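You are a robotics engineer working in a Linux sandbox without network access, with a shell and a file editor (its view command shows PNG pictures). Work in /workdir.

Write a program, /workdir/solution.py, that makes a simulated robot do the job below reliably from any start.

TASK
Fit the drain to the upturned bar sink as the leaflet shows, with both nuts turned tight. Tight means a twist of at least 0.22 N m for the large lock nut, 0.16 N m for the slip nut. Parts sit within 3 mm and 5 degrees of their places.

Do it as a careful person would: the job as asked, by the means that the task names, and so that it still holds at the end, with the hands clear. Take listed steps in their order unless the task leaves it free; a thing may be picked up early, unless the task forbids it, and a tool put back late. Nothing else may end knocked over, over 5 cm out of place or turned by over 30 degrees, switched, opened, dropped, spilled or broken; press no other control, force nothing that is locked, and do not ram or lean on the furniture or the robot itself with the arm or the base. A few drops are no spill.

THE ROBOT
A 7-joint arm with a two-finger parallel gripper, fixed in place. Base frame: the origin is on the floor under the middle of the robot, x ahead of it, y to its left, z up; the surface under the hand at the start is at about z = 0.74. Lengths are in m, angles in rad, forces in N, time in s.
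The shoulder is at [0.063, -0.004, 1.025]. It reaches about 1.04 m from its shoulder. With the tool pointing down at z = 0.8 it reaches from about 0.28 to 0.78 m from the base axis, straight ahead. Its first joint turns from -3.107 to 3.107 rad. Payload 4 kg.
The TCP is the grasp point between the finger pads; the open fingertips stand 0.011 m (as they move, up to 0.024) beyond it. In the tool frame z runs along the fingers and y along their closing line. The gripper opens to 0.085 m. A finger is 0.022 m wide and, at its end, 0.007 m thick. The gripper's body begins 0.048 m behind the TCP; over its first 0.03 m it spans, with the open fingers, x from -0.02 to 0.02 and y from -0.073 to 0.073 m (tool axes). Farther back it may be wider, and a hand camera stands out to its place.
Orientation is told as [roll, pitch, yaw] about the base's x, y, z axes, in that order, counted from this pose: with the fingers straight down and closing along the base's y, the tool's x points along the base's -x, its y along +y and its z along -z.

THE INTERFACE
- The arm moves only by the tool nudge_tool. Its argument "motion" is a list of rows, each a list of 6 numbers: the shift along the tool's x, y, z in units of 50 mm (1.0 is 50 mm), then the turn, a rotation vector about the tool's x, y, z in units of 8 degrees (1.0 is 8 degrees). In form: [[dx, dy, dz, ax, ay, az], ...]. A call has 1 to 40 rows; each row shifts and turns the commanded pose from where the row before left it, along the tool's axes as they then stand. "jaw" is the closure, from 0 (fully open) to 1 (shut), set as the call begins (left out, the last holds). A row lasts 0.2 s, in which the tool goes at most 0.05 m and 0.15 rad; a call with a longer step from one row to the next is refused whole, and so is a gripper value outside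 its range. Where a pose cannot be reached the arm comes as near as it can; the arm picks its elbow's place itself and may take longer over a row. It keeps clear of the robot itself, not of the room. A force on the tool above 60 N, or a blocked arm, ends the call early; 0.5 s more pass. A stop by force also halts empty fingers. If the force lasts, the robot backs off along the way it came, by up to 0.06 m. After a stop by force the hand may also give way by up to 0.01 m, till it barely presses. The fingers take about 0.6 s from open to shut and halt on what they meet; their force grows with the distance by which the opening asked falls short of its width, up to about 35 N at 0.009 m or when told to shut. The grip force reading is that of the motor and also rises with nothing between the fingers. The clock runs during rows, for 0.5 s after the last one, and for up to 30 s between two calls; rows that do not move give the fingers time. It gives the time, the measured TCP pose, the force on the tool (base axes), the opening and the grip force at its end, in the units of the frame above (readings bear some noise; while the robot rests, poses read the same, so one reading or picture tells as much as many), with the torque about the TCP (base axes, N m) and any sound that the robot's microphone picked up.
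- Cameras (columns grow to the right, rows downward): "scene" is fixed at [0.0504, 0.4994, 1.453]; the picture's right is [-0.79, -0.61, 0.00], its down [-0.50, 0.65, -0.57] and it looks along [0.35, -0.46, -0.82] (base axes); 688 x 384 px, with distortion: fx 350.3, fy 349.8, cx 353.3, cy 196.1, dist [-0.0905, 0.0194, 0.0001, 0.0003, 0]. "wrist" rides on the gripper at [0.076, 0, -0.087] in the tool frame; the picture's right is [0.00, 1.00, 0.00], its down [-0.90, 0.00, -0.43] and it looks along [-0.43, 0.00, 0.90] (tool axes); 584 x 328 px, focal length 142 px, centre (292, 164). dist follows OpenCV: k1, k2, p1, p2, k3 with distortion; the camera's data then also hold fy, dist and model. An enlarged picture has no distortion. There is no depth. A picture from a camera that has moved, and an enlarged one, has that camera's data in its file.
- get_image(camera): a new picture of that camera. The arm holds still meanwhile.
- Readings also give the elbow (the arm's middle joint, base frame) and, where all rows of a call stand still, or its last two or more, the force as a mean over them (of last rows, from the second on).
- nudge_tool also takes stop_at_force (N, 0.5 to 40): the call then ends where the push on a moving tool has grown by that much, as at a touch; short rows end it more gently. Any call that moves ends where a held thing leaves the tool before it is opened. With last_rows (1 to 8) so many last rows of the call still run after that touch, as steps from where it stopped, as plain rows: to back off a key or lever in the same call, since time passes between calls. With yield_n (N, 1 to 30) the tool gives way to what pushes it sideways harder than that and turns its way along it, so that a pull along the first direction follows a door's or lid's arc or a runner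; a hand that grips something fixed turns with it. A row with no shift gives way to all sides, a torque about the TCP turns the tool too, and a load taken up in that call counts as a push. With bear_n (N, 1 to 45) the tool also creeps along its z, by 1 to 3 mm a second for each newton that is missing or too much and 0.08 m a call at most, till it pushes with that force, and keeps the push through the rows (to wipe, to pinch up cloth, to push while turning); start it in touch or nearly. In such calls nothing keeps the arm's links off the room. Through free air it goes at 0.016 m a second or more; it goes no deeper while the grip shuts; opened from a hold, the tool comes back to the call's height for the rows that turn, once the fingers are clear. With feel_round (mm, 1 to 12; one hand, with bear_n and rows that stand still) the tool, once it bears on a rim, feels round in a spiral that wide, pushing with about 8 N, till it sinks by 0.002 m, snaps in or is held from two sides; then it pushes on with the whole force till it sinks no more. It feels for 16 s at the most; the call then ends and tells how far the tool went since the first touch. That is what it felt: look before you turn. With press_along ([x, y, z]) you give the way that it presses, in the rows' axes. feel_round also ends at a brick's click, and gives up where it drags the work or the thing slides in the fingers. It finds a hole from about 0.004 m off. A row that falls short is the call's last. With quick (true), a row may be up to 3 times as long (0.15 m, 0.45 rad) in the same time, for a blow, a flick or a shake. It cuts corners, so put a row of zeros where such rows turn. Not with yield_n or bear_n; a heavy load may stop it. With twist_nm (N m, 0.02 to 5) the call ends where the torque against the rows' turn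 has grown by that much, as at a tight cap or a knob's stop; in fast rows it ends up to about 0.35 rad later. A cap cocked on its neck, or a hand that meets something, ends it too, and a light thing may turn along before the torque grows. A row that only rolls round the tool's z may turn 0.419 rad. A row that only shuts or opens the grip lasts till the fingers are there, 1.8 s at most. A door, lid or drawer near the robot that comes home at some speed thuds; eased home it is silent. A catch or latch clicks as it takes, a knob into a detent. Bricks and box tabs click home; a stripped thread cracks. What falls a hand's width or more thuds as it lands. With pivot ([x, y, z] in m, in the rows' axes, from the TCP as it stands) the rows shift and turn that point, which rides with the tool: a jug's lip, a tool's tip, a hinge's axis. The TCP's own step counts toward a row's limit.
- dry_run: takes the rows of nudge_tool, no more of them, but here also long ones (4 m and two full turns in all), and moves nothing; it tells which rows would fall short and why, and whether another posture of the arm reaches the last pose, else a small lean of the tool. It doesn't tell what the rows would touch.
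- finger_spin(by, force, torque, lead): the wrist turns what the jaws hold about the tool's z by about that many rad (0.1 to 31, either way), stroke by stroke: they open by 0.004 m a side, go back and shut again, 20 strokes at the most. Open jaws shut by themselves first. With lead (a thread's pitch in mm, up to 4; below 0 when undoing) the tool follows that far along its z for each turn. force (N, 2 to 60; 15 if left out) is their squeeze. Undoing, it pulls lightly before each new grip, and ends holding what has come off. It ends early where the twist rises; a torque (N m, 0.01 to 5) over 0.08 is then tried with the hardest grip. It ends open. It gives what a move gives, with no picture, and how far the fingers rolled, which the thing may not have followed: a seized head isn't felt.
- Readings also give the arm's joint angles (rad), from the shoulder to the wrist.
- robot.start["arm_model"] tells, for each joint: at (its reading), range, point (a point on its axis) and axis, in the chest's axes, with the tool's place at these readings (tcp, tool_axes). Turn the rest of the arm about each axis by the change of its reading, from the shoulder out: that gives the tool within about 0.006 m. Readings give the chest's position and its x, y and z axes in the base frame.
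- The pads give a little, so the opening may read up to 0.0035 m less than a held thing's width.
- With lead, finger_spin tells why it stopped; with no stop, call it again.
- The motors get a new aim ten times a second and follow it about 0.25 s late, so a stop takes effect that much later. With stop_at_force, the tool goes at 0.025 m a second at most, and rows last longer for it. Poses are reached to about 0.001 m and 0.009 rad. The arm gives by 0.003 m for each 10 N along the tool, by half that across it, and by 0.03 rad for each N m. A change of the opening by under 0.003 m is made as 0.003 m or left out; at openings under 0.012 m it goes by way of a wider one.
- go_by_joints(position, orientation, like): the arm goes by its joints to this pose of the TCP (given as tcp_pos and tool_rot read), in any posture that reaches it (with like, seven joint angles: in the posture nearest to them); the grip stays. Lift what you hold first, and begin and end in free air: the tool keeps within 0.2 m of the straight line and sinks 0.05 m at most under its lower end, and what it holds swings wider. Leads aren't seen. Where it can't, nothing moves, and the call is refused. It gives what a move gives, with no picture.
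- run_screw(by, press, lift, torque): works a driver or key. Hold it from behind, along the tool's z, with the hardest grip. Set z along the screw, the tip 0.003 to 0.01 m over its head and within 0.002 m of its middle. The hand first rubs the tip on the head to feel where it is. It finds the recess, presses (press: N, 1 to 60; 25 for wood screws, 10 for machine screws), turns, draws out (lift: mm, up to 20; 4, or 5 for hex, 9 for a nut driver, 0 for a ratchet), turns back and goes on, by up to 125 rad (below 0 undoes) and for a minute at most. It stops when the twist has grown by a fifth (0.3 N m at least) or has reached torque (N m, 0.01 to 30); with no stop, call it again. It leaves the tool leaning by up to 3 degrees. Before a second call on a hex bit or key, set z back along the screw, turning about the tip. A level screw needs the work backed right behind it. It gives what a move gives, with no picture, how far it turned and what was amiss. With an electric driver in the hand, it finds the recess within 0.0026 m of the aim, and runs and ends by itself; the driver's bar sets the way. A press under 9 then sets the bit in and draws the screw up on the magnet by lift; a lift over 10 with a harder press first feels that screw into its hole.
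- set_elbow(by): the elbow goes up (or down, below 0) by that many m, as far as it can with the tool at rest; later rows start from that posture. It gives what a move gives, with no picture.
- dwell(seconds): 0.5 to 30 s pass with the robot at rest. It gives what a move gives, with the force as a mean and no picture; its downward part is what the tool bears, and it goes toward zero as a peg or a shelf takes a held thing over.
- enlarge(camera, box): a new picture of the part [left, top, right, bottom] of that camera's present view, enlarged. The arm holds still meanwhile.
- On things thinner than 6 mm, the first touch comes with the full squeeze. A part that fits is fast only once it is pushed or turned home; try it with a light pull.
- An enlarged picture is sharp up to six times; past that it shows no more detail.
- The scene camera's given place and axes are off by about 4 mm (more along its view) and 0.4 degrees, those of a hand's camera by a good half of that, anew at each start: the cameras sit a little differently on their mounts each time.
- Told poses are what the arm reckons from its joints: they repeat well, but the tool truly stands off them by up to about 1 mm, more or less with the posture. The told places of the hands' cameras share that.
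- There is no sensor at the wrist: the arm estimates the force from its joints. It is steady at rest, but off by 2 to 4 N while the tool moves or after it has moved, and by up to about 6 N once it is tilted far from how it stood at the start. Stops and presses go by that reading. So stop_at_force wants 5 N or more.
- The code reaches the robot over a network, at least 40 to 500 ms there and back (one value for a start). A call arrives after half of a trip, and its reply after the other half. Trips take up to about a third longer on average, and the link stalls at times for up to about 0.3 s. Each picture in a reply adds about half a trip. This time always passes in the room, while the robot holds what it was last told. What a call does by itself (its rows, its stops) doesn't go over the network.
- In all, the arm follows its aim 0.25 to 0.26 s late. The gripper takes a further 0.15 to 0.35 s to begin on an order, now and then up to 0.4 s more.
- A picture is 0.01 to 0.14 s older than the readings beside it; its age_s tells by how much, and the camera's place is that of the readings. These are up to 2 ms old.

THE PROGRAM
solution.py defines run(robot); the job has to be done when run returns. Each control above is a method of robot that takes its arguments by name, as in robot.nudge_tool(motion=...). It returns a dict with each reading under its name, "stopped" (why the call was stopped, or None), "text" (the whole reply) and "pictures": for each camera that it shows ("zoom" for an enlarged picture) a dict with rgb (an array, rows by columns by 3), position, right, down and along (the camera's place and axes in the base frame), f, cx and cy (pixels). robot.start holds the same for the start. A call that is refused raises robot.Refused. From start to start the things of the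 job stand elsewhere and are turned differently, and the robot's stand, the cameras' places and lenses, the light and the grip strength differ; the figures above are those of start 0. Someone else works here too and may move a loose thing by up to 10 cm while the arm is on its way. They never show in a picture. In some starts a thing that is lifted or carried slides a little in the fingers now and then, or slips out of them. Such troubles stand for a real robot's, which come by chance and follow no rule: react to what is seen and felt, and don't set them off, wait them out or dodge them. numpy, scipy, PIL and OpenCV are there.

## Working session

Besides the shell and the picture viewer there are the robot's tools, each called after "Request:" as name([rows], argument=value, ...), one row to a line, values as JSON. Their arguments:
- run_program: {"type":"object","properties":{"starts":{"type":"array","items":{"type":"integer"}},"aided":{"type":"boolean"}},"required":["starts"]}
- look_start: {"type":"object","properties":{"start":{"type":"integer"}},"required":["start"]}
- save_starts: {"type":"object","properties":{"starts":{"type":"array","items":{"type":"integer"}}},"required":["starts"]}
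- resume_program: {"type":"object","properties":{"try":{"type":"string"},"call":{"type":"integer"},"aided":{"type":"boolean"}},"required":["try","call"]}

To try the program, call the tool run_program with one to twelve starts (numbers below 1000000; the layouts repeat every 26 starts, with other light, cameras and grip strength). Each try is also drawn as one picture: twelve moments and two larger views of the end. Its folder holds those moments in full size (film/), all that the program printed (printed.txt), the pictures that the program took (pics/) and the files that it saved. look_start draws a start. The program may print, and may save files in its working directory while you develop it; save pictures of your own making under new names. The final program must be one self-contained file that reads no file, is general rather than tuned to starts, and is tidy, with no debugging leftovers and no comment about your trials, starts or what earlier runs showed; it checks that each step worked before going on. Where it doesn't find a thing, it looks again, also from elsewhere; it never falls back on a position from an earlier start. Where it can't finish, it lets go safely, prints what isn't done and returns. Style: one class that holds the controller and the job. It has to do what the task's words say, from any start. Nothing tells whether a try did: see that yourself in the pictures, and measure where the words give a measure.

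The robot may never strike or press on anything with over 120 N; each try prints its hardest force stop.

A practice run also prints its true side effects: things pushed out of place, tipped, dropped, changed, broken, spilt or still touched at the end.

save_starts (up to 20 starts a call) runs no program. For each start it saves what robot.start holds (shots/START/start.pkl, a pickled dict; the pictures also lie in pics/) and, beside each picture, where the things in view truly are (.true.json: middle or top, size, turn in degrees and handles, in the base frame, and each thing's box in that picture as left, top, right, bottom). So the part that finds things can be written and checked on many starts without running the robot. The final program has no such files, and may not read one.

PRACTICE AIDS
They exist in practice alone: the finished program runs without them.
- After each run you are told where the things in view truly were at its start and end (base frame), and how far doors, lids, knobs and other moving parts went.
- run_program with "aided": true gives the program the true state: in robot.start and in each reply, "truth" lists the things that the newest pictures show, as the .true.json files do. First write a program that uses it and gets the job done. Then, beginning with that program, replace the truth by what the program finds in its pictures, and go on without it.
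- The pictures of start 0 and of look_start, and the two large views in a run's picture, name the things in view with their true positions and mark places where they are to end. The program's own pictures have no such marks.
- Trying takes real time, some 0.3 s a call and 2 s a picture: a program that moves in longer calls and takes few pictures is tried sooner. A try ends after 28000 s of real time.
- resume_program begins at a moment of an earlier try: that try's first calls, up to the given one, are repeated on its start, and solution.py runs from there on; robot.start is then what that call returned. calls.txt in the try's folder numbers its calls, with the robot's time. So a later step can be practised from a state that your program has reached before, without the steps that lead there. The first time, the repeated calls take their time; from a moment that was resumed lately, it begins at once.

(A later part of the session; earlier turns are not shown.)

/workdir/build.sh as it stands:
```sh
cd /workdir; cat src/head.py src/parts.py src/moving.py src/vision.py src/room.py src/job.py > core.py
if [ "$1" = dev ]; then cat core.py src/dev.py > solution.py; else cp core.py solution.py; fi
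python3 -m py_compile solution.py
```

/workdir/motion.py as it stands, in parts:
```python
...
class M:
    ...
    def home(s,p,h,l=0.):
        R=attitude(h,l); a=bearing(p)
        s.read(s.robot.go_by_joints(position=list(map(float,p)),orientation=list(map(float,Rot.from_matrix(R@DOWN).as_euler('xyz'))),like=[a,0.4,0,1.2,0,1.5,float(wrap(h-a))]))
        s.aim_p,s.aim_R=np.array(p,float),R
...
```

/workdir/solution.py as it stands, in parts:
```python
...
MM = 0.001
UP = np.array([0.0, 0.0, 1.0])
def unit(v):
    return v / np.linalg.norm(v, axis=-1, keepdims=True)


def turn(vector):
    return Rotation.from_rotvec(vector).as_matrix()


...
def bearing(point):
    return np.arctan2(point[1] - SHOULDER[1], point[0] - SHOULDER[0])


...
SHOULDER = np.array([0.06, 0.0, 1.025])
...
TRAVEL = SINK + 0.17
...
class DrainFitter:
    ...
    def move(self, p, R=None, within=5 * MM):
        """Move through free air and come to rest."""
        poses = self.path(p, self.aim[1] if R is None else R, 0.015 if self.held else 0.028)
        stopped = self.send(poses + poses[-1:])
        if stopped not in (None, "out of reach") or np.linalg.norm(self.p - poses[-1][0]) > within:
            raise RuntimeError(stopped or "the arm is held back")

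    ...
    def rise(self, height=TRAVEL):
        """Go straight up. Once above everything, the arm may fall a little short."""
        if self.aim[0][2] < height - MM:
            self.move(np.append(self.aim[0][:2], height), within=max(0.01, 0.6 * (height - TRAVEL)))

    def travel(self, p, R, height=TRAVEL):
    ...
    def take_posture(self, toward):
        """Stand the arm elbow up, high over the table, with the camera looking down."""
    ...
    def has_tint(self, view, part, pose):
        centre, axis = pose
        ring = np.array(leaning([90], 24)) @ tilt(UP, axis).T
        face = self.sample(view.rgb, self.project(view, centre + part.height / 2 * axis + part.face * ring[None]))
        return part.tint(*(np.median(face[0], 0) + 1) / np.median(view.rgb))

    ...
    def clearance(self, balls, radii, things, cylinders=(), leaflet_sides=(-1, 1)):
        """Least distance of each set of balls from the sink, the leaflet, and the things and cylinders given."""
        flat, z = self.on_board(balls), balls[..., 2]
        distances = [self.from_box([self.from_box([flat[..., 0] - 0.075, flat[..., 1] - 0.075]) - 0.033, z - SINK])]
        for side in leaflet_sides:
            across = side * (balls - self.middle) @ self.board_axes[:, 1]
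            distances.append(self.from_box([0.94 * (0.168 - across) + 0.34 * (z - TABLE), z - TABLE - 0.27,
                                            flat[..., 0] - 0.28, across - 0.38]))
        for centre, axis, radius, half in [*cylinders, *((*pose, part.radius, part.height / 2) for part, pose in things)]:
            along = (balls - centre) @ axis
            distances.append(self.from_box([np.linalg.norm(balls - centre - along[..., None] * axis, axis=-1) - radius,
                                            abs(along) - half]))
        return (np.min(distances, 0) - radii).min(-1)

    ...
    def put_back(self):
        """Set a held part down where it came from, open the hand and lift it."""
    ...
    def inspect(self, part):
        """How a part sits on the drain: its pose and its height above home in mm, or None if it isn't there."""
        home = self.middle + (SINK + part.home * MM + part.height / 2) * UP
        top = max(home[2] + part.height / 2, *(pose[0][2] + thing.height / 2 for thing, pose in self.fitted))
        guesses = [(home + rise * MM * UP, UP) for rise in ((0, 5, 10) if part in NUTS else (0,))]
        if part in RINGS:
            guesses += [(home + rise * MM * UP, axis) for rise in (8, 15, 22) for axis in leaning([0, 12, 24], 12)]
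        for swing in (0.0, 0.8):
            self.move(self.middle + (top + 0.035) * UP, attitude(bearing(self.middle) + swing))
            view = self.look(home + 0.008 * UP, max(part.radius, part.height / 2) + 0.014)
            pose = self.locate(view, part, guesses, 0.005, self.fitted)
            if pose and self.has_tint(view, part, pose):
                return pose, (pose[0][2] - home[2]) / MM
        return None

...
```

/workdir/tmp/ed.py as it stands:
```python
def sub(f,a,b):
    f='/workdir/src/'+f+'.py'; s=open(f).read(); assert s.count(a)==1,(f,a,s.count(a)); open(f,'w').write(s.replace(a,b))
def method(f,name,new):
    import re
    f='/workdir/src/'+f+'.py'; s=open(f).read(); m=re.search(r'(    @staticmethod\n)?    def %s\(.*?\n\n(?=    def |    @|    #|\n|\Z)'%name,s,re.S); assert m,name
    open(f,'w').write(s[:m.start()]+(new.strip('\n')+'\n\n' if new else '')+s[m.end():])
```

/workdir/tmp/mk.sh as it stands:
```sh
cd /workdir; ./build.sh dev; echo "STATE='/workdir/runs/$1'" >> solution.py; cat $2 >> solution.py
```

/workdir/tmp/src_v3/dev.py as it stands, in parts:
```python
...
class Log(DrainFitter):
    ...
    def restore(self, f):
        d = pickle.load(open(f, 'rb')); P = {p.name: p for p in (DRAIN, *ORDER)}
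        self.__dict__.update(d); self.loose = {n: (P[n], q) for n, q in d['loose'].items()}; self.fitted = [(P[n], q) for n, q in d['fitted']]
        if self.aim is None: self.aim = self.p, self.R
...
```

```bash
cd /workdir && grep -H "Trouble\|not in its place\|Stopped" runs/04[349]_*/printed.txt runs/03[2]_*/printed.txt runs/026_*/printed.txt | cut -c1-170; echo; grep -h -i "slip" runs/049_start122/printed.txt runs/044_start130/printed.txt | head; echo; cat runs/049_start122/printed.txt | cut -c1-300; grep -n -B6 -A8 "PUT Trouble" runs/049_start122/log.txt runs/044_start130/log.txt | cut -c1-330
```

```text
runs/043_start114/printed.txt:Trouble with the slip nut: the slip nut is no longer where it was.
runs/043_start114/printed.txt:Trouble with the slip nut: the slip nut is no longer where it was.
runs/043_start114/printed.txt:Trouble with the slip nut: the slip nut is no longer where it was.
runs/043_start114/printed.txt:Trouble with the slip nut: the slip nut is no longer where it was.
runs/043_start114/printed.txt:Trouble with the slip nut: the slip nut is no longer where it was.
runs/043_start114/printed.txt:Trouble with the slip nut: the slip nut is no longer where it was.
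runs/043_start114/printed.txt:Trouble with the slip nut: the slip nut is no longer where it was.
runs/043_start114/printed.txt:Trouble with the slip nut: the slip nut is no longer where it was.
runs/043_start114/printed.txt:Stopped: the slip nut could not be fitted. Not done: slip nut
runs/043_start119/printed.txt:Trouble with the lock nut: the lock nut is no longer where it was.
runs/043_start120/printed.txt:Trouble with the slip nut: the slip nut is no longer where it was.
runs/044_start122/printed.txt:Trouble with the slip nut: the hand cannot get at the slip nut.
runs/044_start122/printed.txt:Trouble with the slip nut: the hand cannot get at the slip nut.
runs/044_start122/printed.txt:Trouble with the slip nut: the hand cannot get at the slip nut.
runs/044_start122/printed.txt:Trouble with the slip nut: the hand cannot get at the slip nut.
runs/044_start122/printed.txt:Trouble with the slip nut: the hand cannot get at the slip nut.
runs/044_start122/printed.txt:Trouble with the slip nut: the hand cannot get at the slip nut.
runs/044_start122/printed.txt:Trouble with the slip nut: the hand cannot get at the slip nut.
runs/044_start122/printed.txt:Trouble with the slip nut: the hand cannot get at the slip nut.
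runs/044_start122/printed.txt:Stopped: the slip nut could not be fitted. Not done: slip nut
runs/044_start126/printed.txt:The fiber ring is not in its place.
runs/044_start126/printed.txt:Trouble with the fiber ring: the fiber ring was not found.
runs/044_start126/printed.txt:Trouble with the fiber ring: the fiber ring was not found.
runs/044_start126/printed.txt:Trouble with the fiber ring: the fiber ring was not found.
runs/044_start126/printed.txt:Trouble with the fiber ring: the fiber ring was not found.
runs/044_start126/printed.txt:Trouble with the fiber ring: the fiber ring was not found.
runs/044_start126/printed.txt:Trouble with the fiber ring: the fiber ring was not found.
runs/044_start126/printed.txt:Trouble with the fiber ring: the fiber ring was not found.
runs/044_start126/printed.txt:Stopped: the fiber ring could not be fitted. Not done: fiber ring, lock nut, collared washer, tailpiece, slip nut
runs/044_start129/printed.txt:Trouble with the collared washer: the collared washer is no longer where it was.
runs/044_start130/printed.txt:Trouble with the collared washer: stopped in row 12: the held thing left the tool; the commanded pose is now the measured one.
runs/049_start122/printed.txt:Trouble with the lock nut: the lock nut is no longer where it was.
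runs/049_start122/printed.txt:Trouble with the lock nut: stopped in row 7: the held thing left the tool; the commanded pose is now the measured one.
runs/049_start136/printed.txt:Trouble with the slip nut: the slip nut is no longer where it was.
runs/032_start102/printed.txt:Trouble with the rubber gasket: the rubber gasket is not seen in the fingers.
runs/032_start83/printed.txt:Trouble with the collared washer: the collared washer is no longer where it was.
runs/032_start85/printed.txt:Trouble with the fiber ring: it found no way there; nothing moved.
runs/032_start85/printed.txt:Trouble with the fiber ring: it found no way there; nothing moved.
runs/032_start85/printed.txt:Trouble with the fiber ring: it found no way there; nothing moved.
runs/032_start85/printed.txt:Trouble with the fiber ring: it found no way there; nothing moved.
runs/032_start85/printed.txt:Trouble with the fiber ring: it found no way there; nothing moved.
runs/032_start85/printed.txt:Trouble with the fiber ring: it found no way there; nothing moved.
runs/032_start85/printed.txt:Trouble with the fiber ring: it found no way there; nothing moved.
runs/032_start85/printed.txt:Trouble with the fiber ring: it found no way there; nothing moved.
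runs/032_start85/printed.txt:Stopped: the fiber ring could not be fitted. Not done: fiber ring, lock nut, collared washer, tailpiece, slip nut
runs/032_start90/printed.txt:Trouble with the lock nut: it found no way there; nothing moved.
runs/032_start90/printed.txt:Trouble with the lock nut: it found no way there; nothing moved.
runs/032_start90/printed.txt:Trouble with the lock nut: it found no way there; nothing moved.
runs/032_start90/printed.txt:Trouble with the lock nut: it found no way there; nothing moved.
runs/032_start90/printed.txt:Trouble with the lock nut: it found no way there; nothing moved.
runs/032_start90/printed.txt:Trouble with the lock nut: it found no way there; nothing moved.
runs/032_start90/printed.txt:Trouble with the lock nut: it found no way there; nothing moved.
runs/032_start90/printed.txt:Trouble with the lock nut: it found no way there; nothing moved.
runs/032_start90/printed.txt:Stopped: the lock nut could not be fitted. Not done: lock nut, collared washer, tailpiece, slip nut
runs/026_start54/printed.txt:Trouble with the collared washer: the collared washer is no longer where it was.
runs/026_start56/printed.txt:Trouble with the collared washer: the collared washer is no longer where it was.
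runs/026_start60/printed.txt:Trouble with the rubber gasket: stopped in row 3: the held thing left the tool; the commanded pose is now the measured one.
runs/026_start60/printed.txt:Trouble with the rubber gasket: stopped in row 3: the held thing left the tool; the commanded pose is now the measured one.
runs/026_start60/printed.txt:Trouble with the rubber gasket: stopped in row 3: the held thing left the tool; the commanded pose is now the measured one.
runs/026_start60/printed.txt:Trouble with the rubber gasket: stopped in row 3: the held thing left the tool; the commanded pose is now the measured one.
runs/026_start60/printed.txt:Trouble with the rubber gasket: stopped in row 3: the held thing left the tool; the commanded pose is now the measured one.
runs/026_start60/printed.txt:Trouble with the collared washer: the collared washer is no longer where it was.
runs/026_start61/printed.txt:Trouble with the lock nut: the lock nut is no longer where it was.
runs/026_start62/printed.txt:Trouble with the rubber gasket: stopped in row 3: the held thing left the tool; the commanded pose is now the measured one.
runs/026_start62/printed.txt:Trouble with the lock nut: stopped in row 8: the held thing left the tool; the commanded pose is now the measured one.
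runs/026_start62/printed.txt:Trouble with the slip nut: the slip nut is no longer where it was.
runs/026_start62/printed.txt:Trouble with the slip nut: stopped in row 7: the held thing left the tool; the commanded pose is now the measured one.
runs/026_start62/printed.txt:Trouble with the slip nut: stopped in row 7: the held thing left the tool; the commanded pose is now the measured one.
runs/026_start63/printed.txt:Trouble with the rubber gasket: the rubber gasket is not seen in the fingers.
runs/026_start71/printed.txt:The rubber gasket is not in its place.
runs/026_start71/printed.txt:Trouble with the slip nut: the hand cannot get at the slip nut.


Trouble with the lock nut: the lock nut is no longer where it was.
Trouble with the lock nut: stopped in row 7: the held thing left the tool; the commanded pose is now the measured one.
The drain is fitted and both nuts are tight.
runs/049_start122/log.txt-58- 94   188 ===== lock nut
runs/049_start122/log.txt-59- 99   199   jaws 85 -> 85.3 Mz 0.07
runs/049_start122/log.txt-60-101   202 survey {'lock ': [555.0, -114.0, 760.0]}
runs/049_start122/log.txt-61-101   202 grip lock nut [555.2, -114.1, 775.8] open 71 swing 0.0 lean 0
runs/049_start122/log.txt-62-102   207   jaws 71 -> 71.2 Mz 0.12
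runs/049_start122/log.txt-63-105   211   loc lock nut BAD 0.20 [566.0, -103.2, 767.8] d [10.8, 10.9, 7.8] slant 15.5
runs/049_start122/log.txt:64:105   211 PUT Trouble with the lock nut: the lock nut is no longer where it was. {}
runs/049_start122/log.txt-65-110   223   jaws 85 -> 85.3 Mz 0.16
runs/049_start122/log.txt-66-112   226 survey {'lock ': [559.0, -84.0, 760.0]}
runs/049_start122/log.txt-67-112   226 grip lock nut [558.5, -84.0, 775.8] open 71 swing 0.6 lean 0
runs/049_start122/log.txt-68-113   230   jaws 71 -> 71.2 Mz 0.11
runs/049_start122/log.txt-69-116   235   loc lock nut OK  0.89 [558.3, -84.5, 760.1] d [-0.2, -0.5, 0.1] slant 0.1
runs/049_start122/log.txt-70-116   235 grip lock nut [558.3, -84.5, 775.9] open 71 swing 0.6 lean 0
runs/049_start122/log.txt-71-121   245   steer err [0.2, -0.29, -0.56] F [1.2, -0.4, 2.2]
runs/049_start122/log.txt-72-122   245   loc lock nut OK  0.88 [558.3, -84.4, 760.1] d [0.0, 0.1, -0.0] slant 0.3
runs/049_start122/log.txt-73-123   247   jaws 48 -> 57.5 Mz 0.38
runs/049_start122/log.txt-74-125   249   loc lock nut OK  0.90 [557.9, -84.0, 780.7] d [0.1, 0.0, -0.2] slant 0.3
runs/049_start122/log.txt-75-125   249   held [-0.1, -0.0, 15.6] [-0.1, 0.1] gap 57.5 moved 0.2
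runs/049_start122/log.txt-76-126   252   STOP stopped in row 7: the held thing left the tool; the commanded pose is now the measured one [0.5578, -0.0841, 0.8946] [0.6, 0.7, 1.0] [-0.23, 0.15, 0.08] 0.0483
runs/049_start122/log.txt:77:126   252 PUT Trouble with the lock nut: stopped in row 7: the held thing left the tool; the commanded pose is now the measured one. {}
runs/049_start122/log.txt-78-127   253   jaws 71 -> 71.2 Mz 0.09
runs/049_start122/log.txt-79-134   265   loc lock nut BAD 0.51 [644.6, 100.8, 856.7] d [0.0, 0.1, -9.0] slant 4.2
runs/049_start122/log.txt-80-136   269   loc lock nut BAD 0.40 [646.0, 102.6, 866.4] d [1.5, 1.8, 0.7] slant 2.4
runs/049_start122/log.txt-81-137   271   jaws 85 -> 85.3 Mz 0.14
runs/049_start122/log.txt-82-140   278 survey {'lock ': [555.0, -83.0, 760.0]}
runs/049_start122/log.txt-83-140   278 grip lock nut [555.4, -83.0, 775.8] open 71 swing -0.6 lean 0
runs/049_start122/log.txt-84-141   283   jaws 71 -> 71.2 Mz -0.11
runs/049_start122/log.txt-85-144   288   loc lock nut OK  0.86 [555.0, -83.6, 760.1] d [-0.4, -0.6, 0.1] slant 0.1
--
runs/044_start130/log.txt-119-183   375   steer err [0.0, 0.23, 0.24] F [-0.9, -0.2, 0.9]
runs/044_start130/log.txt-120-184   375   loc collared washer OK  0.91 [699.2, 213.1, 760.7] d [-0.2, 0.1, -0.2] slant 0.4
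runs/044_start130/log.txt-121-185   377   jaws 28 -> 35.9 Mz 0.25
runs/044_start130/log.txt-122-187   379   loc collared washer OK  0.88 [699.2, 213.5, 780.1] d [-0.1, 0.1, -0.1] slant 0.4
runs/044_start130/log.txt-123-187   379   held [-0.1, -0.1, 19.6] [0.4, 0.2] gap 35.9 moved 0.2
runs/044_start130/log.txt-124-189   385   STOP stopped in row 12: the held thing left the tool; the commanded pose is now the measured one [0.5505, 0.0886, 0.9374] [0.2, -1.0, 0.6] [0.25, 0.09, 0.13] 0.0252
runs/044_start130/log.txt:125:189   385 PUT Trouble with the collared washer: stopped in row 12: the held thing left the tool; the commanded pose is now the measured one. {}
runs/044_start130/log.txt-126-190   386   jaws 51 -> 51.1 Mz 0.17
runs/044_start130/log.txt-127-197   397   loc collared washer BAD 0.33 [595.5, 50.6, 891.5] d [1.3, 0.6, -0.5] slant 0.6
runs/044_start130/log.txt-128-199   400   loc collared washer BAD 0.25 [593.8, 51.3, 889.4] d [-0.4, 1.3, -2.6] slant 3.4
runs/044_start130/log.txt-129-200   402   jaws 85 -> 85.1 Mz 0.13
runs/044_start130/log.txt-130-203   407 survey {'slip ': [671.0, 288.0, 762.0]}
runs/044_start130/log.txt-131-204   410   jaws 85 -> 85.1 Mz 0.12
runs/044_start130/log.txt-132-206   412 survey {'slip ': [671.0, 289.0, 762.0], 'tailp': [504.0, 265.0, 792.0]}
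runs/044_start130/log.txt-133-207   421   jaws 85 -> 85.1 Mz 0.05
```

```bash
cd /workdir && cat > tmp/e19.py <<'EOF'
from ed import *
sub('moving', '''        if self.aim[0][2] < height - MM:
            self.move(np.append(self.aim[0][:2], height), within=max(0.01, 0.6 * (height - TRAVEL)))
''', '''        p, within = np.append(self.aim[0][:2], height), max(0.01, 0.6 * (height - TRAVEL))
        try:
            if self.aim[0][2] < height - MM:
                self.move(p, within=within)
        except RuntimeError as error:  # leaning the fingers outward eases both the wrist and the arm
            if str(error) != "out of reach":
                raise
            self.move(p, turn(0.3 * unit(np.cross(p - SHOULDER, UP))) @ self.R, within)
''')
sub('job', '''            if pose and self.has_tint(view, part, pose):
                return pose, (pose''', '''            if pose and pose[0][2] > home[2] - 4 * MM and self.has_tint(view, part, pose):
                return pose, (pose''')
sub('room', '''        for centre, axis, radius, half in [*cylinders, *((*pose, part.radius, part.height / 2) for part, pose in things)]:
''', '''        solids = [(*pose, part.radius, part.height / 2) for part, pose in things]
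        for centre, axis, radius, half in [*cylinders, *solids]:
''')
EOF
python3 tmp/e19.py && cat > tmp/rise1.py <<'EOF'

def run(robot):
    o = Log(robot); o.restore(STATE); o.aim = o.p, o.R
    o.put_back(); o.say('risen', F(o.p * 1e3), F(o.R[:, 2], 2))
    o.take_posture(bearing(o.middle)); o.say('posture', F(o.p * 1e3), o.last['joint angles'])
EOF
sh tmp/mk.sh 050_start130/s_089.pkl tmp/rise1.py && tail -8 solution.py
```

```text
def run(robot):
    Log(robot).work()
STATE='/workdir/runs/050_start130/s_089.pkl'

def run(robot):
    o = Log(robot); o.restore(STATE); o.aim = o.p, o.R
    o.put_back(); o.say('risen', F(o.p * 1e3), F(o.R[:, 2], 2))
    o.take_posture(bearing(o.middle)); o.say('posture', F(o.p * 1e3), o.last['joint angles'])
```

Request:
resume_program(try="050_start130", call=104, aided=true)

```text
start 130: the program ran to its end; ended at 284 s after 6 calls; force stops 0; side effects: none; picture: runs/051_start130/film.png
truly, at the start (base frame, m): rubber gasket middle [0.685, -0.165, 0.764], turned 90.0 degrees; fiber ring middle [0.595, -0.165, 0.763], turned 90.0 degrees; collared washer middle [0.7, 0.213, 0.761], turned -73.0 degrees; flanged tailpiece middle [0.505, 0.265, 0.791], turned 90.0 degrees; large lock nut middle [0.507, -0.129, 0.76], turned 68.0 degrees; slip nut middle [0.672, 0.289, 0.761], turned -45.0 degrees; leaflet middle [0.323, 0.038, 0.873], turned 90.0 degrees
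truly, at the end (base frame, m): rubber gasket middle [0.565, 0.041, 0.877], turned 99.0 degrees; fiber ring middle [0.595, -0.165, 0.763], turned 90.0 degrees; collared washer middle [0.7, 0.213, 0.761], turned -73.0 degrees; flanged tailpiece middle [0.505, 0.265, 0.791], turned 90.0 degrees; large lock nut middle [0.507, -0.129, 0.76], turned 68.0 degrees; slip nut middle [0.672, 0.289, 0.761], turned -45.0 degrees; leaflet middle [0.323, 0.038, 0.873], turned 90.0 degrees; upturned bar sink middle [0.595, 0.05, 0.822], turned 90.0 degrees
```

```bash
cd /workdir && cut -c1-220 runs/051_start130/log.txt; ./build.sh && awk 'length>120' solution.py; grep -c "truth\|pickle\|open(" solution.py; rm -rf tmp/src_v4; cp -r src tmp/src_v4; cp solution.py tmp/final_v4.py; tail -3 solution.py; df -h /workdir | tail -1
```

```text
  1   275   ELBOW [0.4089, -0.0209, 1.2591] [-0.044, 0.986, -0.346, 0.803, 0.171, 1.902, 0.843]
  1   275   jaws 34 -> 34.0 Mz 0.30
  2   276   TEXT out of reach, approached as far as the arm can: row 3 (row 3: joint 6 at its end (1 is at the shoulder); short by 0.013 m and 0.017 rad)
  3   278 risen [555.1, 52.9, 1023.6] [-0.22, 0.04, -0.98]
  6   284 posture [408.4, 32.9, 1200.0] [-0.007, -0.225, -0.066, 1.655, -0.031, 1.267, 0.038]
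0

def run(robot):
    DrainFitter(robot).work()
/dev/vda        252G  7.6G   74G  10% /
```

Request:
run_program(starts=[143,144,145,146,147,148,149,150,151,152,153,154], aided=false)

```text
start 143: the program ran to its end; ended at 705 s after 362 calls; force stops 0; side effects: none; picture: runs/052_start143/film.png
truly, at the start (base frame, m): rubber gasket middle [0.515, -0.035, 0.764], turned -90.0 degrees; fiber ring middle [0.605, -0.035, 0.763], turned -90.0 degrees; collared washer middle [0.521, -0.481, 0.761], turned -135.0 degrees; flanged tailpiece middle [0.746, -0.408, 0.791], turned 179.0 degrees; large lock nut middle [0.69, -0.057, 0.76], turned -23.0 degrees; slip nut middle [0.585, -0.49, 0.761], turned 2.0 degrees; upturned bar sink middle [0.605, -0.25, 0.822], turned -90.0 degrees
truly, at the end (base frame, m): rubber gasket middle [0.605, -0.251, 0.856], turned -112.0 degrees; fiber ring middle [0.605, -0.251, 0.859], turned 156.0 degrees; flanged tailpiece middle [0.605, -0.25, 0.93], turned 175.0 degrees; large lock nut middle [0.605, -0.25, 0.866], turned -78.0 degrees; slip nut middle [0.605, -0.25, 0.89], turned 21.0 degrees; upturned bar sink middle [0.605, -0.25, 0.822], turned -91.0 degrees; sink drain board middle [0.605, -0.25, 0.752], turned -90.0 degrees; leaflet middle [0.884, -0.256, 0.873], turned -89.0 degrees
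The drain is fitted and both nuts are tight.

start 144: the program ran to its end; ended at 207 s after 114 calls; force stops 0; side effects: none; picture: runs/052_start144/film.png
truly, at the start (base frame, m): rubber gasket middle [0.515, -0.085, 0.764], turned -90.0 degrees; fiber ring middle [0.605, -0.085, 0.763], turned -90.0 degrees; collared washer middle [0.602, -0.462, 0.761], turned 92.0 degrees; flanged tailpiece middle [0.68, -0.472, 0.791], turned -167.0 degrees; large lock nut middle [0.726, -0.116, 0.76], turned -109.0 degrees; slip nut middle [0.63, -0.6, 0.757], turned 145.0 degrees
truly, at the end (base frame, m): rubber gasket middle [0.605, -0.3, 0.856], turned -124.0 degrees; fiber ring middle [0.605, -0.085, 0.763], turned -90.0 degrees; collared washer middle [0.602, -0.462, 0.761], turned 92.0 degrees; flanged tailpiece middle [0.68, -0.472, 0.791], turned -167.0 degrees; large lock nut middle [0.726, -0.116, 0.76], turned -109.0 degrees; slip nut middle [0.63, -0.6, 0.757], turned 144.0 degrees
Trouble with the fiber ring: the arm is held back.
Trouble with the fiber ring: the arm is held back.
Trouble with the fiber ring: the arm is held back.
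Trouble with the fiber ring: the arm is held back.
Trouble with the fiber ring: the arm is held back.
Trouble with the fiber ring: the arm is held back.
Trouble with the fiber ring: the arm is held back.
Trouble with the fiber ring: the arm is held back.
Trouble with the fiber ring: the arm is held back.
Stopped: the fiber ring could not be fitted. Not done: fiber ring, lock nut, collared washer, tailpiece, slip nut

start 145: the program ran to its end; ended at 804 s after 375 calls; force stops 0; side effects: none; picture: runs/052_start145/film.png
truly, at the start (base frame, m): rubber gasket middle [0.565, 0.015, 0.764], turned -90.0 degrees; fiber ring middle [0.655, 0.015, 0.763], turned -90.0 degrees; collared washer middle [0.591, -0.362, 0.761], turned 84.0 degrees; flanged tailpiece middle [0.745, -0.415, 0.791], turned -90.0 degrees; large lock nut middle [0.745, 0.015, 0.76], turned -90.0 degrees; slip nut middle [0.596, -0.487, 0.761], turned 54.0 degrees; upturned bar sink middle [0.655, -0.2, 0.822], turned -90.0 degrees
truly, at the end (base frame, m): rubber gasket middle [0.655, -0.2, 0.856], turned -110.0 degrees; fiber ring middle [0.655, -0.2, 0.859], turned 163.0 degrees; flanged tailpiece middle [0.654, -0.199, 0.93], turned -71.0 degrees; large lock nut middle [0.655, -0.2, 0.866], turned -157.0 degrees; slip nut middle [0.655, -0.2, 0.89], turned 79.0 degrees; upturned bar sink middle [0.655, -0.2, 0.822], turned -91.0 degrees; sink drain board middle [0.655, -0.2, 0.752], turned -90.0 degrees; leaflet middle [0.924, -0.297, 0.873], turned -93.0 degrees
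Trouble with the lock nut: the lock nut is no longer where it was.
Trouble with the lock nut: stopped in row 5: the held thing left the tool; the commanded pose is now the measured one.
The drain is fitted and both nuts are tight.

start 146: the program ran to its end; ended at 743 s after 409 calls; force stops 0; side effects: none; picture: runs/052_start146/film.png
truly, at the start (base frame, m): rubber gasket middle [0.368, -0.672, 0.764], turned 45.0 degrees; fiber ring middle [0.304, -0.608, 0.763], turned 45.0 degrees; collared washer middle [0.687, -0.282, 0.761], turned -180.0 degrees; flanged tailpiece middle [0.529, -0.274, 0.791], turned 138.0 degrees; large lock nut middle [0.235, -0.51, 0.76], turned 131.0 degrees; slip nut middle [0.592, -0.316, 0.761], turned 148.0 degrees; leaflet middle [0.272, -0.247, 0.873], turned 45.0 degrees; upturned bar sink middle [0.456, -0.456, 0.822], turned 45.0 degrees
truly, at the end (base frame, m): rubber gasket middle [0.456, -0.456, 0.856], turned 39.0 degrees; fiber ring middle [0.456, -0.456, 0.859], turned 125.0 degrees; flanged tailpiece middle [0.457, -0.456, 0.93], turned 106.0 degrees; large lock nut middle [0.457, -0.456, 0.866], turned 146.0 degrees; slip nut middle [0.457, -0.456, 0.89], turned 115.0 degrees; upturned bar sink middle [0.457, -0.456, 0.822], turned 44.0 degrees; sink drain board middle [0.456, -0.456, 0.752], turned 45.0 degrees; leaflet middle [0.272, -0.247, 0.873], turned 45.0 degrees
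The drain is fitted and both nuts are tight.

start 147: the program ran to its end; ended at 691 s after 336 calls; force stops 0; side effects: none; picture: runs/052_start147/film.png
truly, at the start (base frame, m): rubber gasket middle [0.565, 0.065, 0.764], turned -90.0 degrees; fiber ring middle [0.655, 0.065, 0.763], turned -90.0 degrees; collared washer middle [0.569, -0.342, 0.761], turned -63.0 degrees; flanged tailpiece middle [0.791, -0.32, 0.791], turned 173.0 degrees; large lock nut middle [0.745, 0.065, 0.76], turned -90.0 degrees; slip nut middle [0.58, -0.413, 0.761], turned -34.0 degrees; upturned bar sink middle [0.655, -0.15, 0.822], turned -90.0 degrees
truly, at the end (base frame, m): rubber gasket middle [0.655, -0.151, 0.856], turned -107.0 degrees; fiber ring middle [0.655, -0.151, 0.859], turned 169.0 degrees; flanged tailpiece middle [0.655, -0.15, 0.93], turned -179.0 degrees; large lock nut middle [0.655, -0.15, 0.866], turned -127.0 degrees; slip nut middle [0.655, -0.15, 0.89], turned -8.0 degrees; upturned bar sink middle [0.655, -0.15, 0.822], turned -91.0 degrees; sink drain board middle [0.655, -0.15, 0.752], turned -90.0 degrees; leaflet middle [0.93, -0.12, 0.873], turned -88.0 degrees
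The drain is fitted and both nuts are tight.

start 148: the program ran to its end; ended at 754 s after 338 calls; force stops 0; side effects: none; picture: runs/052_start148/film.png
truly, at the start (base frame, m): rubber gasket middle [0.735, -0.115, 0.764], turned 90.0 degrees; fiber ring middle [0.645, -0.115, 0.763], turned 90.0 degrees; collared washer middle [0.673, 0.321, 0.761], turned -83.0 degrees; flanged tailpiece middle [0.562, 0.282, 0.791], turned -91.0 degrees; large lock nut middle [0.555, -0.115, 0.76], turned 90.0 degrees; slip nut middle [0.535, 0.388, 0.761], turned 38.0 degrees; leaflet middle [0.375, 0.026, 0.873], turned 91.0 degrees
truly, at the end (base frame, m): rubber gasket middle [0.645, 0.101, 0.856], turned 97.0 degrees; fiber ring middle [0.645, 0.1, 0.859], turned -170.0 degrees; flanged tailpiece middle [0.644, 0.1, 0.93], turned -116.0 degrees; large lock nut middle [0.645, 0.1, 0.866], turned 107.0 degrees; slip nut middle [0.645, 0.1, 0.89], turned 8.0 degrees; upturned bar sink middle [0.645, 0.1, 0.822], turned 89.0 degrees; sink drain board middle [0.645, 0.1, 0.752], turned 90.0 degrees; leaflet middle [0.375, 0.026, 0.873], turned 91.0 degrees
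The drain is fitted and both nuts are tight.

start 149: the program ran to its end; ended at 700 s after 344 calls; force stops 0; side effects: none; picture: runs/052_start149/film.png
truly, at the start (base frame, m): rubber gasket middle [0.515, 0.165, 0.764], turned -90.0 degrees; fiber ring middle [0.605, 0.165, 0.763], turned -90.0 degrees; collared washer middle [0.648, -0.329, 0.761], turned 180.0 degrees; flanged tailpiece middle [0.628, -0.245, 0.791], turned 32.0 degrees; large lock nut middle [0.728, 0.167, 0.76], turned 63.0 degrees; slip nut middle [0.52, -0.336, 0.761], turned -107.0 degrees; upturned bar sink middle [0.605, -0.05, 0.822], turned -90.0 degrees
truly, at the end (base frame, m): rubber gasket middle [0.607, -0.05, 0.856], turned -98.0 degrees; fiber ring middle [0.606, -0.05, 0.859], turned 172.0 degrees; flanged tailpiece middle [0.606, -0.05, 0.93], turned 57.0 degrees; large lock nut middle [0.606, -0.05, 0.866], turned 36.0 degrees; slip nut middle [0.606, -0.05, 0.89], turned -77.0 degrees; upturned bar sink middle [0.606, -0.05, 0.822], turned -91.0 degrees; sink drain board middle [0.605, -0.05, 0.752], turned -90.0 degrees; leaflet middle [0.882, -0.09, 0.873], turned -90.0 degrees
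Trouble with the lock nut: the lock nut is no longer where it was.
The drain is fitted and both nuts are tight.

start 150: the program ran to its end; ended at 834 s after 404 calls; force stops 0; side effects: none; picture: runs/052_start150/film.png
truly, at the start (base frame, m): rubber gasket middle [0.515, 0.015, 0.764], turned -90.0 degrees; fiber ring middle [0.605, 0.015, 0.763], turned -90.0 degrees; collared washer middle [0.517, -0.485, 0.761], turned 120.0 degrees; flanged tailpiece middle [0.725, -0.417, 0.791], turned -111.0 degrees; large lock nut middle [0.72, 0.014, 0.76], turned -139.0 degrees; slip nut middle [0.634, -0.438, 0.761], turned 149.0 degrees; upturned bar sink middle [0.605, -0.2, 0.822], turned -90.0 degrees; sink drain board middle [0.605, -0.2, 0.752], turned -90.0 degrees
truly, at the end (base frame, m): rubber gasket middle [0.606, -0.2, 0.856], turned -114.0 degrees; fiber ring middle [0.606, -0.201, 0.859], turned 173.0 degrees; flanged tailpiece middle [0.605, -0.2, 0.93], turned -101.0 degrees; large lock nut middle [0.605, -0.201, 0.866], turned 146.0 degrees; slip nut middle [0.605, -0.201, 0.89], turned 154.0 degrees; upturned bar sink middle [0.605, -0.201, 0.822], turned -91.0 degrees; sink drain board middle [0.605, -0.201, 0.752], turned -90.0 degrees; leaflet middle [0.88, -0.2, 0.873], turned -90.0 degrees
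Trouble with the fiber ring: the fiber ring is not seen in the fingers.
Trouble with the fiber ring: stopped in row 1: the held thing left the tool; the commanded pose is now the measured one.
The drain is fitted and both nuts are tight.

start 151: the program ran to its end; ended at 773 s after 395 calls; force stops 0; side effects: none; picture: runs/052_start151/film.png
truly, at the start (base frame, m): rubber gasket middle [0.515, 0.065, 0.764], turned -90.0 degrees; fiber ring middle [0.605, 0.065, 0.763], turned -90.0 degrees; collared washer middle [0.525, -0.328, 0.761], turned -123.0 degrees; flanged tailpiece middle [0.695, -0.365, 0.791], turned -90.0 degrees; large lock nut middle [0.697, 0.027, 0.76], turned 23.0 degrees; slip nut middle [0.59, -0.408, 0.761], turned 83.0 degrees
truly, at the end (base frame, m): rubber gasket middle [0.605, -0.151, 0.856], turned -108.0 degrees; fiber ring middle [0.605, -0.151, 0.859], turned 166.0 degrees; flanged tailpiece middle [0.604, -0.15, 0.93], turned -70.0 degrees; large lock nut middle [0.605, -0.15, 0.866], turned -35.0 degrees; slip nut middle [0.605, -0.15, 0.89], turned 111.0 degrees; upturned bar sink middle [0.605, -0.15, 0.822], turned -91.0 degrees; sink drain board middle [0.605, -0.15, 0.752], turned -90.0 degrees; leaflet middle [0.872, -0.144, 0.873], turned -89.0 degrees
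Trouble with the collared washer: the collared washer is no longer where it was.
The drain is fitted and both nuts are tight.

start 152: the program ran to its end; ended at 697 s after 337 calls; force stops 0; side effects: none; picture: runs/052_start152/film.png
truly, at the start (base frame, m): rubber gasket middle [0.515, 0.015, 0.764], turned -90.0 degrees; fiber ring middle [0.605, 0.015, 0.763], turned -90.0 degrees; collared washer middle [0.511, -0.482, 0.761], turned 101.0 degrees; flanged tailpiece middle [0.732, -0.399, 0.791], turned 75.0 degrees; large lock nut middle [0.695, 0.015, 0.76], turned -90.0 degrees; slip nut middle [0.601, -0.455, 0.761], turned 26.0 degrees; upturned bar sink middle [0.605, -0.2, 0.822], turned -90.0 degrees; sink drain board middle [0.605, -0.2, 0.752], turned -90.0 degrees
truly, at the end (base frame, m): rubber gasket middle [0.604, -0.2, 0.856], turned -111.0 degrees; fiber ring middle [0.605, -0.199, 0.859], turned -170.0 degrees; flanged tailpiece middle [0.605, -0.199, 0.93], turned 82.0 degrees; large lock nut middle [0.605, -0.199, 0.866], turned -133.0 degrees; slip nut middle [0.605, -0.199, 0.89], turned 48.0 degrees; upturned bar sink middle [0.605, -0.199, 0.822], turned -91.0 degrees; sink drain board middle [0.605, -0.2, 0.752], turned -90.0 degrees; leaflet middle [0.877, -0.136, 0.873], turned -92.0 degrees
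The drain is fitted and both nuts are tight.

start 153: the program ran to its end; ended at 673 s after 334 calls; force stops 0; side effects: none; picture: runs/052_start153/film.png
truly, at the start (base frame, m): rubber gasket middle [0.515, -0.085, 0.764], turned -90.0 degrees; fiber ring middle [0.605, -0.085, 0.763], turned -90.0 degrees; collared washer middle [0.485, -0.469, 0.761], turned 107.0 degrees; flanged tailpiece middle [0.618, -0.47, 0.791], turned 151.0 degrees; large lock nut middle [0.695, -0.085, 0.76], turned -90.0 degrees; slip nut middle [0.604, -0.553, 0.761], turned -164.0 degrees
truly, at the end (base frame, m): rubber gasket middle [0.605, -0.301, 0.856], turned -120.0 degrees; fiber ring middle [0.605, -0.301, 0.859], turned -38.0 degrees; flanged tailpiece middle [0.605, -0.3, 0.93], turned -169.0 degrees; large lock nut middle [0.605, -0.3, 0.866], turned -107.0 degrees; slip nut middle [0.605, -0.3, 0.89], turned -145.0 degrees; upturned bar sink middle [0.605, -0.3, 0.822], turned -91.0 degrees; sink drain board middle [0.605, -0.3, 0.752], turned -90.0 degrees; leaflet middle [0.874, -0.269, 0.873], turned -91.0 degrees
The drain is fitted and both nuts are tight.

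start 154: the program ran to its end; ended at 751 s after 346 calls; force stops 0; side effects: none; picture: runs/052_start154/film.png
truly, at the start (base frame, m): rubber gasket middle [0.515, 0.015, 0.764], turned -90.0 degrees; fiber ring middle [0.605, 0.015, 0.763], turned -90.0 degrees; collared washer middle [0.528, -0.425, 0.761], turned 87.0 degrees; flanged tailpiece middle [0.72, -0.362, 0.791], turned -117.0 degrees; large lock nut middle [0.682, 0.001, 0.76], turned -172.0 degrees; slip nut middle [0.616, -0.483, 0.761], turned -77.0 degrees; upturned bar sink middle [0.605, -0.2, 0.822], turned -90.0 degrees; sink drain board middle [0.605, -0.2, 0.752], turned -90.0 degrees
truly, at the end (base frame, m): rubber gasket middle [0.605, -0.2, 0.856], turned -110.0 degrees; fiber ring middle [0.605, -0.2, 0.859], turned 168.0 degrees; flanged tailpiece middle [0.605, -0.2, 0.93], turned -102.0 degrees; large lock nut middle [0.605, -0.2, 0.866], turned 169.0 degrees; slip nut middle [0.605, -0.2, 0.89], turned -58.0 degrees; upturned bar sink middle [0.605, -0.2, 0.822], turned -91.0 degrees; sink drain board middle [0.605, -0.2, 0.752], turned -90.0 degrees; leaflet middle [0.881, -0.204, 0.873], turned -89.0 degrees
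Trouble with the collared washer: the collared washer is no longer where it was.
The drain is fitted and both nuts are tight.
```

```bash
cd /workdir; ls runs/052_start144 runs/052_start144/pics | head -60; tail -50 runs/052_start144/calls.txt; cat runs/052_start144/printed.txt | cut -c1-200
```

```text
runs/052_start144:
calls.txt
film
film.png
pics
printed.txt
solution.py

runs/052_start144/pics:
000_scene.json
000_scene.png
000_wrist.json
000_wrist.png
006_wrist.json
006_wrist.png
009_zoom.json
009_zoom.png
011_zoom.json
011_zoom.png
014_zoom.json
014_zoom.png
016_zoom.json
016_zoom.png
019_zoom.json
019_zoom.png
024_zoom.json
024_zoom.png
028_zoom.json
028_zoom.png
038_zoom.json
038_zoom.png
043_zoom.json
043_zoom.png
051_zoom.json
051_zoom.png
055_zoom.json
055_zoom.png
059_zoom.json
059_zoom.png
062_zoom.json
062_zoom.png
064_zoom.json
064_zoom.png
073_zoom.json
073_zoom.png
088_zoom.json
088_zoom.png
103_zoom.json
103_zoom.png
117_zoom.json
117_zoom.png
54 115.3 s nudge_tool
55 116.6 s nudge_tool
56 116.8 s enlarge
57 119.1 s nudge_tool
58 120.8 s nudge_tool
59 121.8 s nudge_tool
60 123.1 s nudge_tool
61 124.4 s nudge_tool
62 127.0 s nudge_tool
63 128.9 s nudge_tool
64 132.5 s nudge_tool
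65 134.2 s nudge_tool
66 135.4 s nudge_tool
67 137.2 s nudge_tool
68 137.3 s enlarge
69 139.9 s nudge_tool
70 144.2 s nudge_tool
71 145.3 s nudge_tool
72 146.5 s nudge_tool
73 147.8 s nudge_tool
74 150.3 s nudge_tool
75 151.8 s nudge_tool
76 155.2 s nudge_tool
77 157.4 s nudge_tool
78 158.8 s nudge_tool
79 163.1 s nudge_tool
80 163.3 s enlarge
81 165.6 s nudge_tool
82 170.1 s nudge_tool
83 171.2 s nudge_tool
84 172.3 s nudge_tool
85 173.6 s nudge_tool
86 176.1 s nudge_tool
87 177.5 s nudge_tool
88 181.4 s nudge_tool
89 182.9 s nudge_tool
90 184.3 s nudge_tool
91 188.8 s nudge_tool
92 189.0 s enlarge
93 191.4 s nudge_tool
94 193.1 s nudge_tool
95 196.2 s nudge_tool
96 197.5 s nudge_tool
97 198.8 s nudge_tool
98 200.1 s nudge_tool
99 201.4 s nudge_tool
100 202.7 s nudge_tool
101 203.9 s nudge_tool
102 205.2 s nudge_tool
103 206.5 s nudge_tool
Trouble with the fiber ring: the arm is held back.
Trouble with the fiber ring: the arm is held back.
Trouble with the fiber ring: the arm is held back.
Trouble with the fiber ring: the arm is held back.
Trouble with the fiber ring: the arm is held back.
Trouble with the fiber ring: the arm is held back.
Trouble with the fiber ring: the arm is held back.
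Trouble with the fiber ring: the arm is held back.
Trouble with the fiber ring: the arm is held back.
Stopped: the fiber ring could not be fitted. Not done: fiber ring, lock nut, collared washer, tailpiece, slip nut
```

View /workdir/runs/052_start144/film.png

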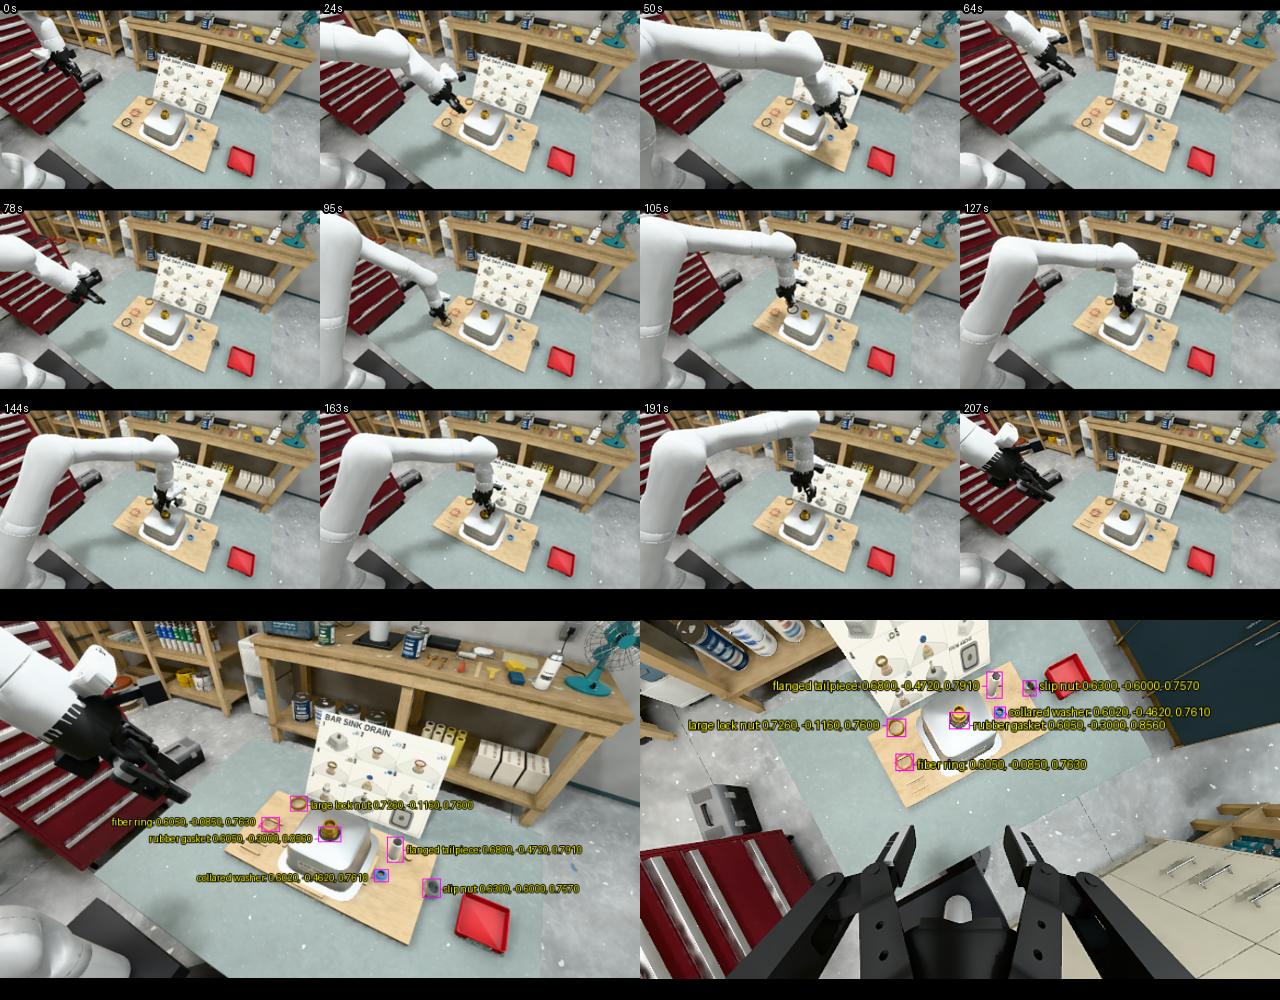

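```bash
cd /workdir && head -12 runs/052_start144/calls.txt; grep -c . runs/052_start144/calls.txt; grep -v "nudge_tool\|enlarge" runs/052_start144/calls.txt; cat > tmp/held1.py <<'EOF'

def run(robot):
    o = Log(robot)
    def show(tag): o.say(tag, 'p', F(o.p * 1e3), 'aim', F(o.aim[0] * 1e3), o.last['joint angles'], '\n      ', o.last['text'][:700].replace('\n', ' | '))
    note = o.note
    def spy(reply):
        r = note(reply); o.last = reply; show('reply'); return r
    o.note = spy
    o.middle = np.array([0.605, -0.3, 0])
    for _ in range(3):
        try:
            o.put_back(); o.take_posture(bearing(o.middle)); o.say('fine')
        except RuntimeError as e: o.say('ERR', e)
EOF
sh tmp/mk.sh none tmp/held1.py; tail -3 solution.py
```

```text
1 1.0 s nudge_tool
2 2.3 s nudge_tool
3 10.5 s go_by_joints
4 11.6 s nudge_tool
5 11.8 s get_image
6 24.4 s nudge_tool
7 24.6 s enlarge
8 26.9 s nudge_tool
9 27.1 s enlarge
10 32.1 s nudge_tool
11 32.3 s enlarge
12 36.7 s nudge_tool
103
3 10.5 s go_by_joints
5 11.8 s get_image
        try:
            o.put_back(); o.take_posture(bearing(o.middle)); o.say('fine')
        except RuntimeError as e: o.say('ERR', e)
```

Request:
resume_program(try="052_start144", call=93, aided=false)

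```text
start 144: the program ran to its end; ended at 204 s after 14 calls; force stops 0; side effects: none; picture: runs/053_start144/film.png
truly, at the start (base frame, m): rubber gasket middle [0.515, -0.085, 0.764], turned -90.0 degrees; fiber ring middle [0.605, -0.085, 0.763], turned -90.0 degrees; collared washer middle [0.602, -0.462, 0.761], turned 92.0 degrees; flanged tailpiece middle [0.68, -0.472, 0.791], turned -167.0 degrees; large lock nut middle [0.726, -0.116, 0.76], turned -109.0 degrees; slip nut middle [0.63, -0.6, 0.757], turned 145.0 degrees
truly, at the end (base frame, m): rubber gasket middle [0.604, -0.3, 0.856], turned -120.0 degrees; fiber ring middle [0.605, -0.085, 0.763], turned -90.0 degrees; collared washer middle [0.602, -0.462, 0.761], turned 92.0 degrees; flanged tailpiece middle [0.68, -0.472, 0.791], turned -167.0 degrees; large lock nut middle [0.726, -0.116, 0.76], turned -109.0 degrees; slip nut middle [0.63, -0.6, 0.757], turned 144.0 degrees
```

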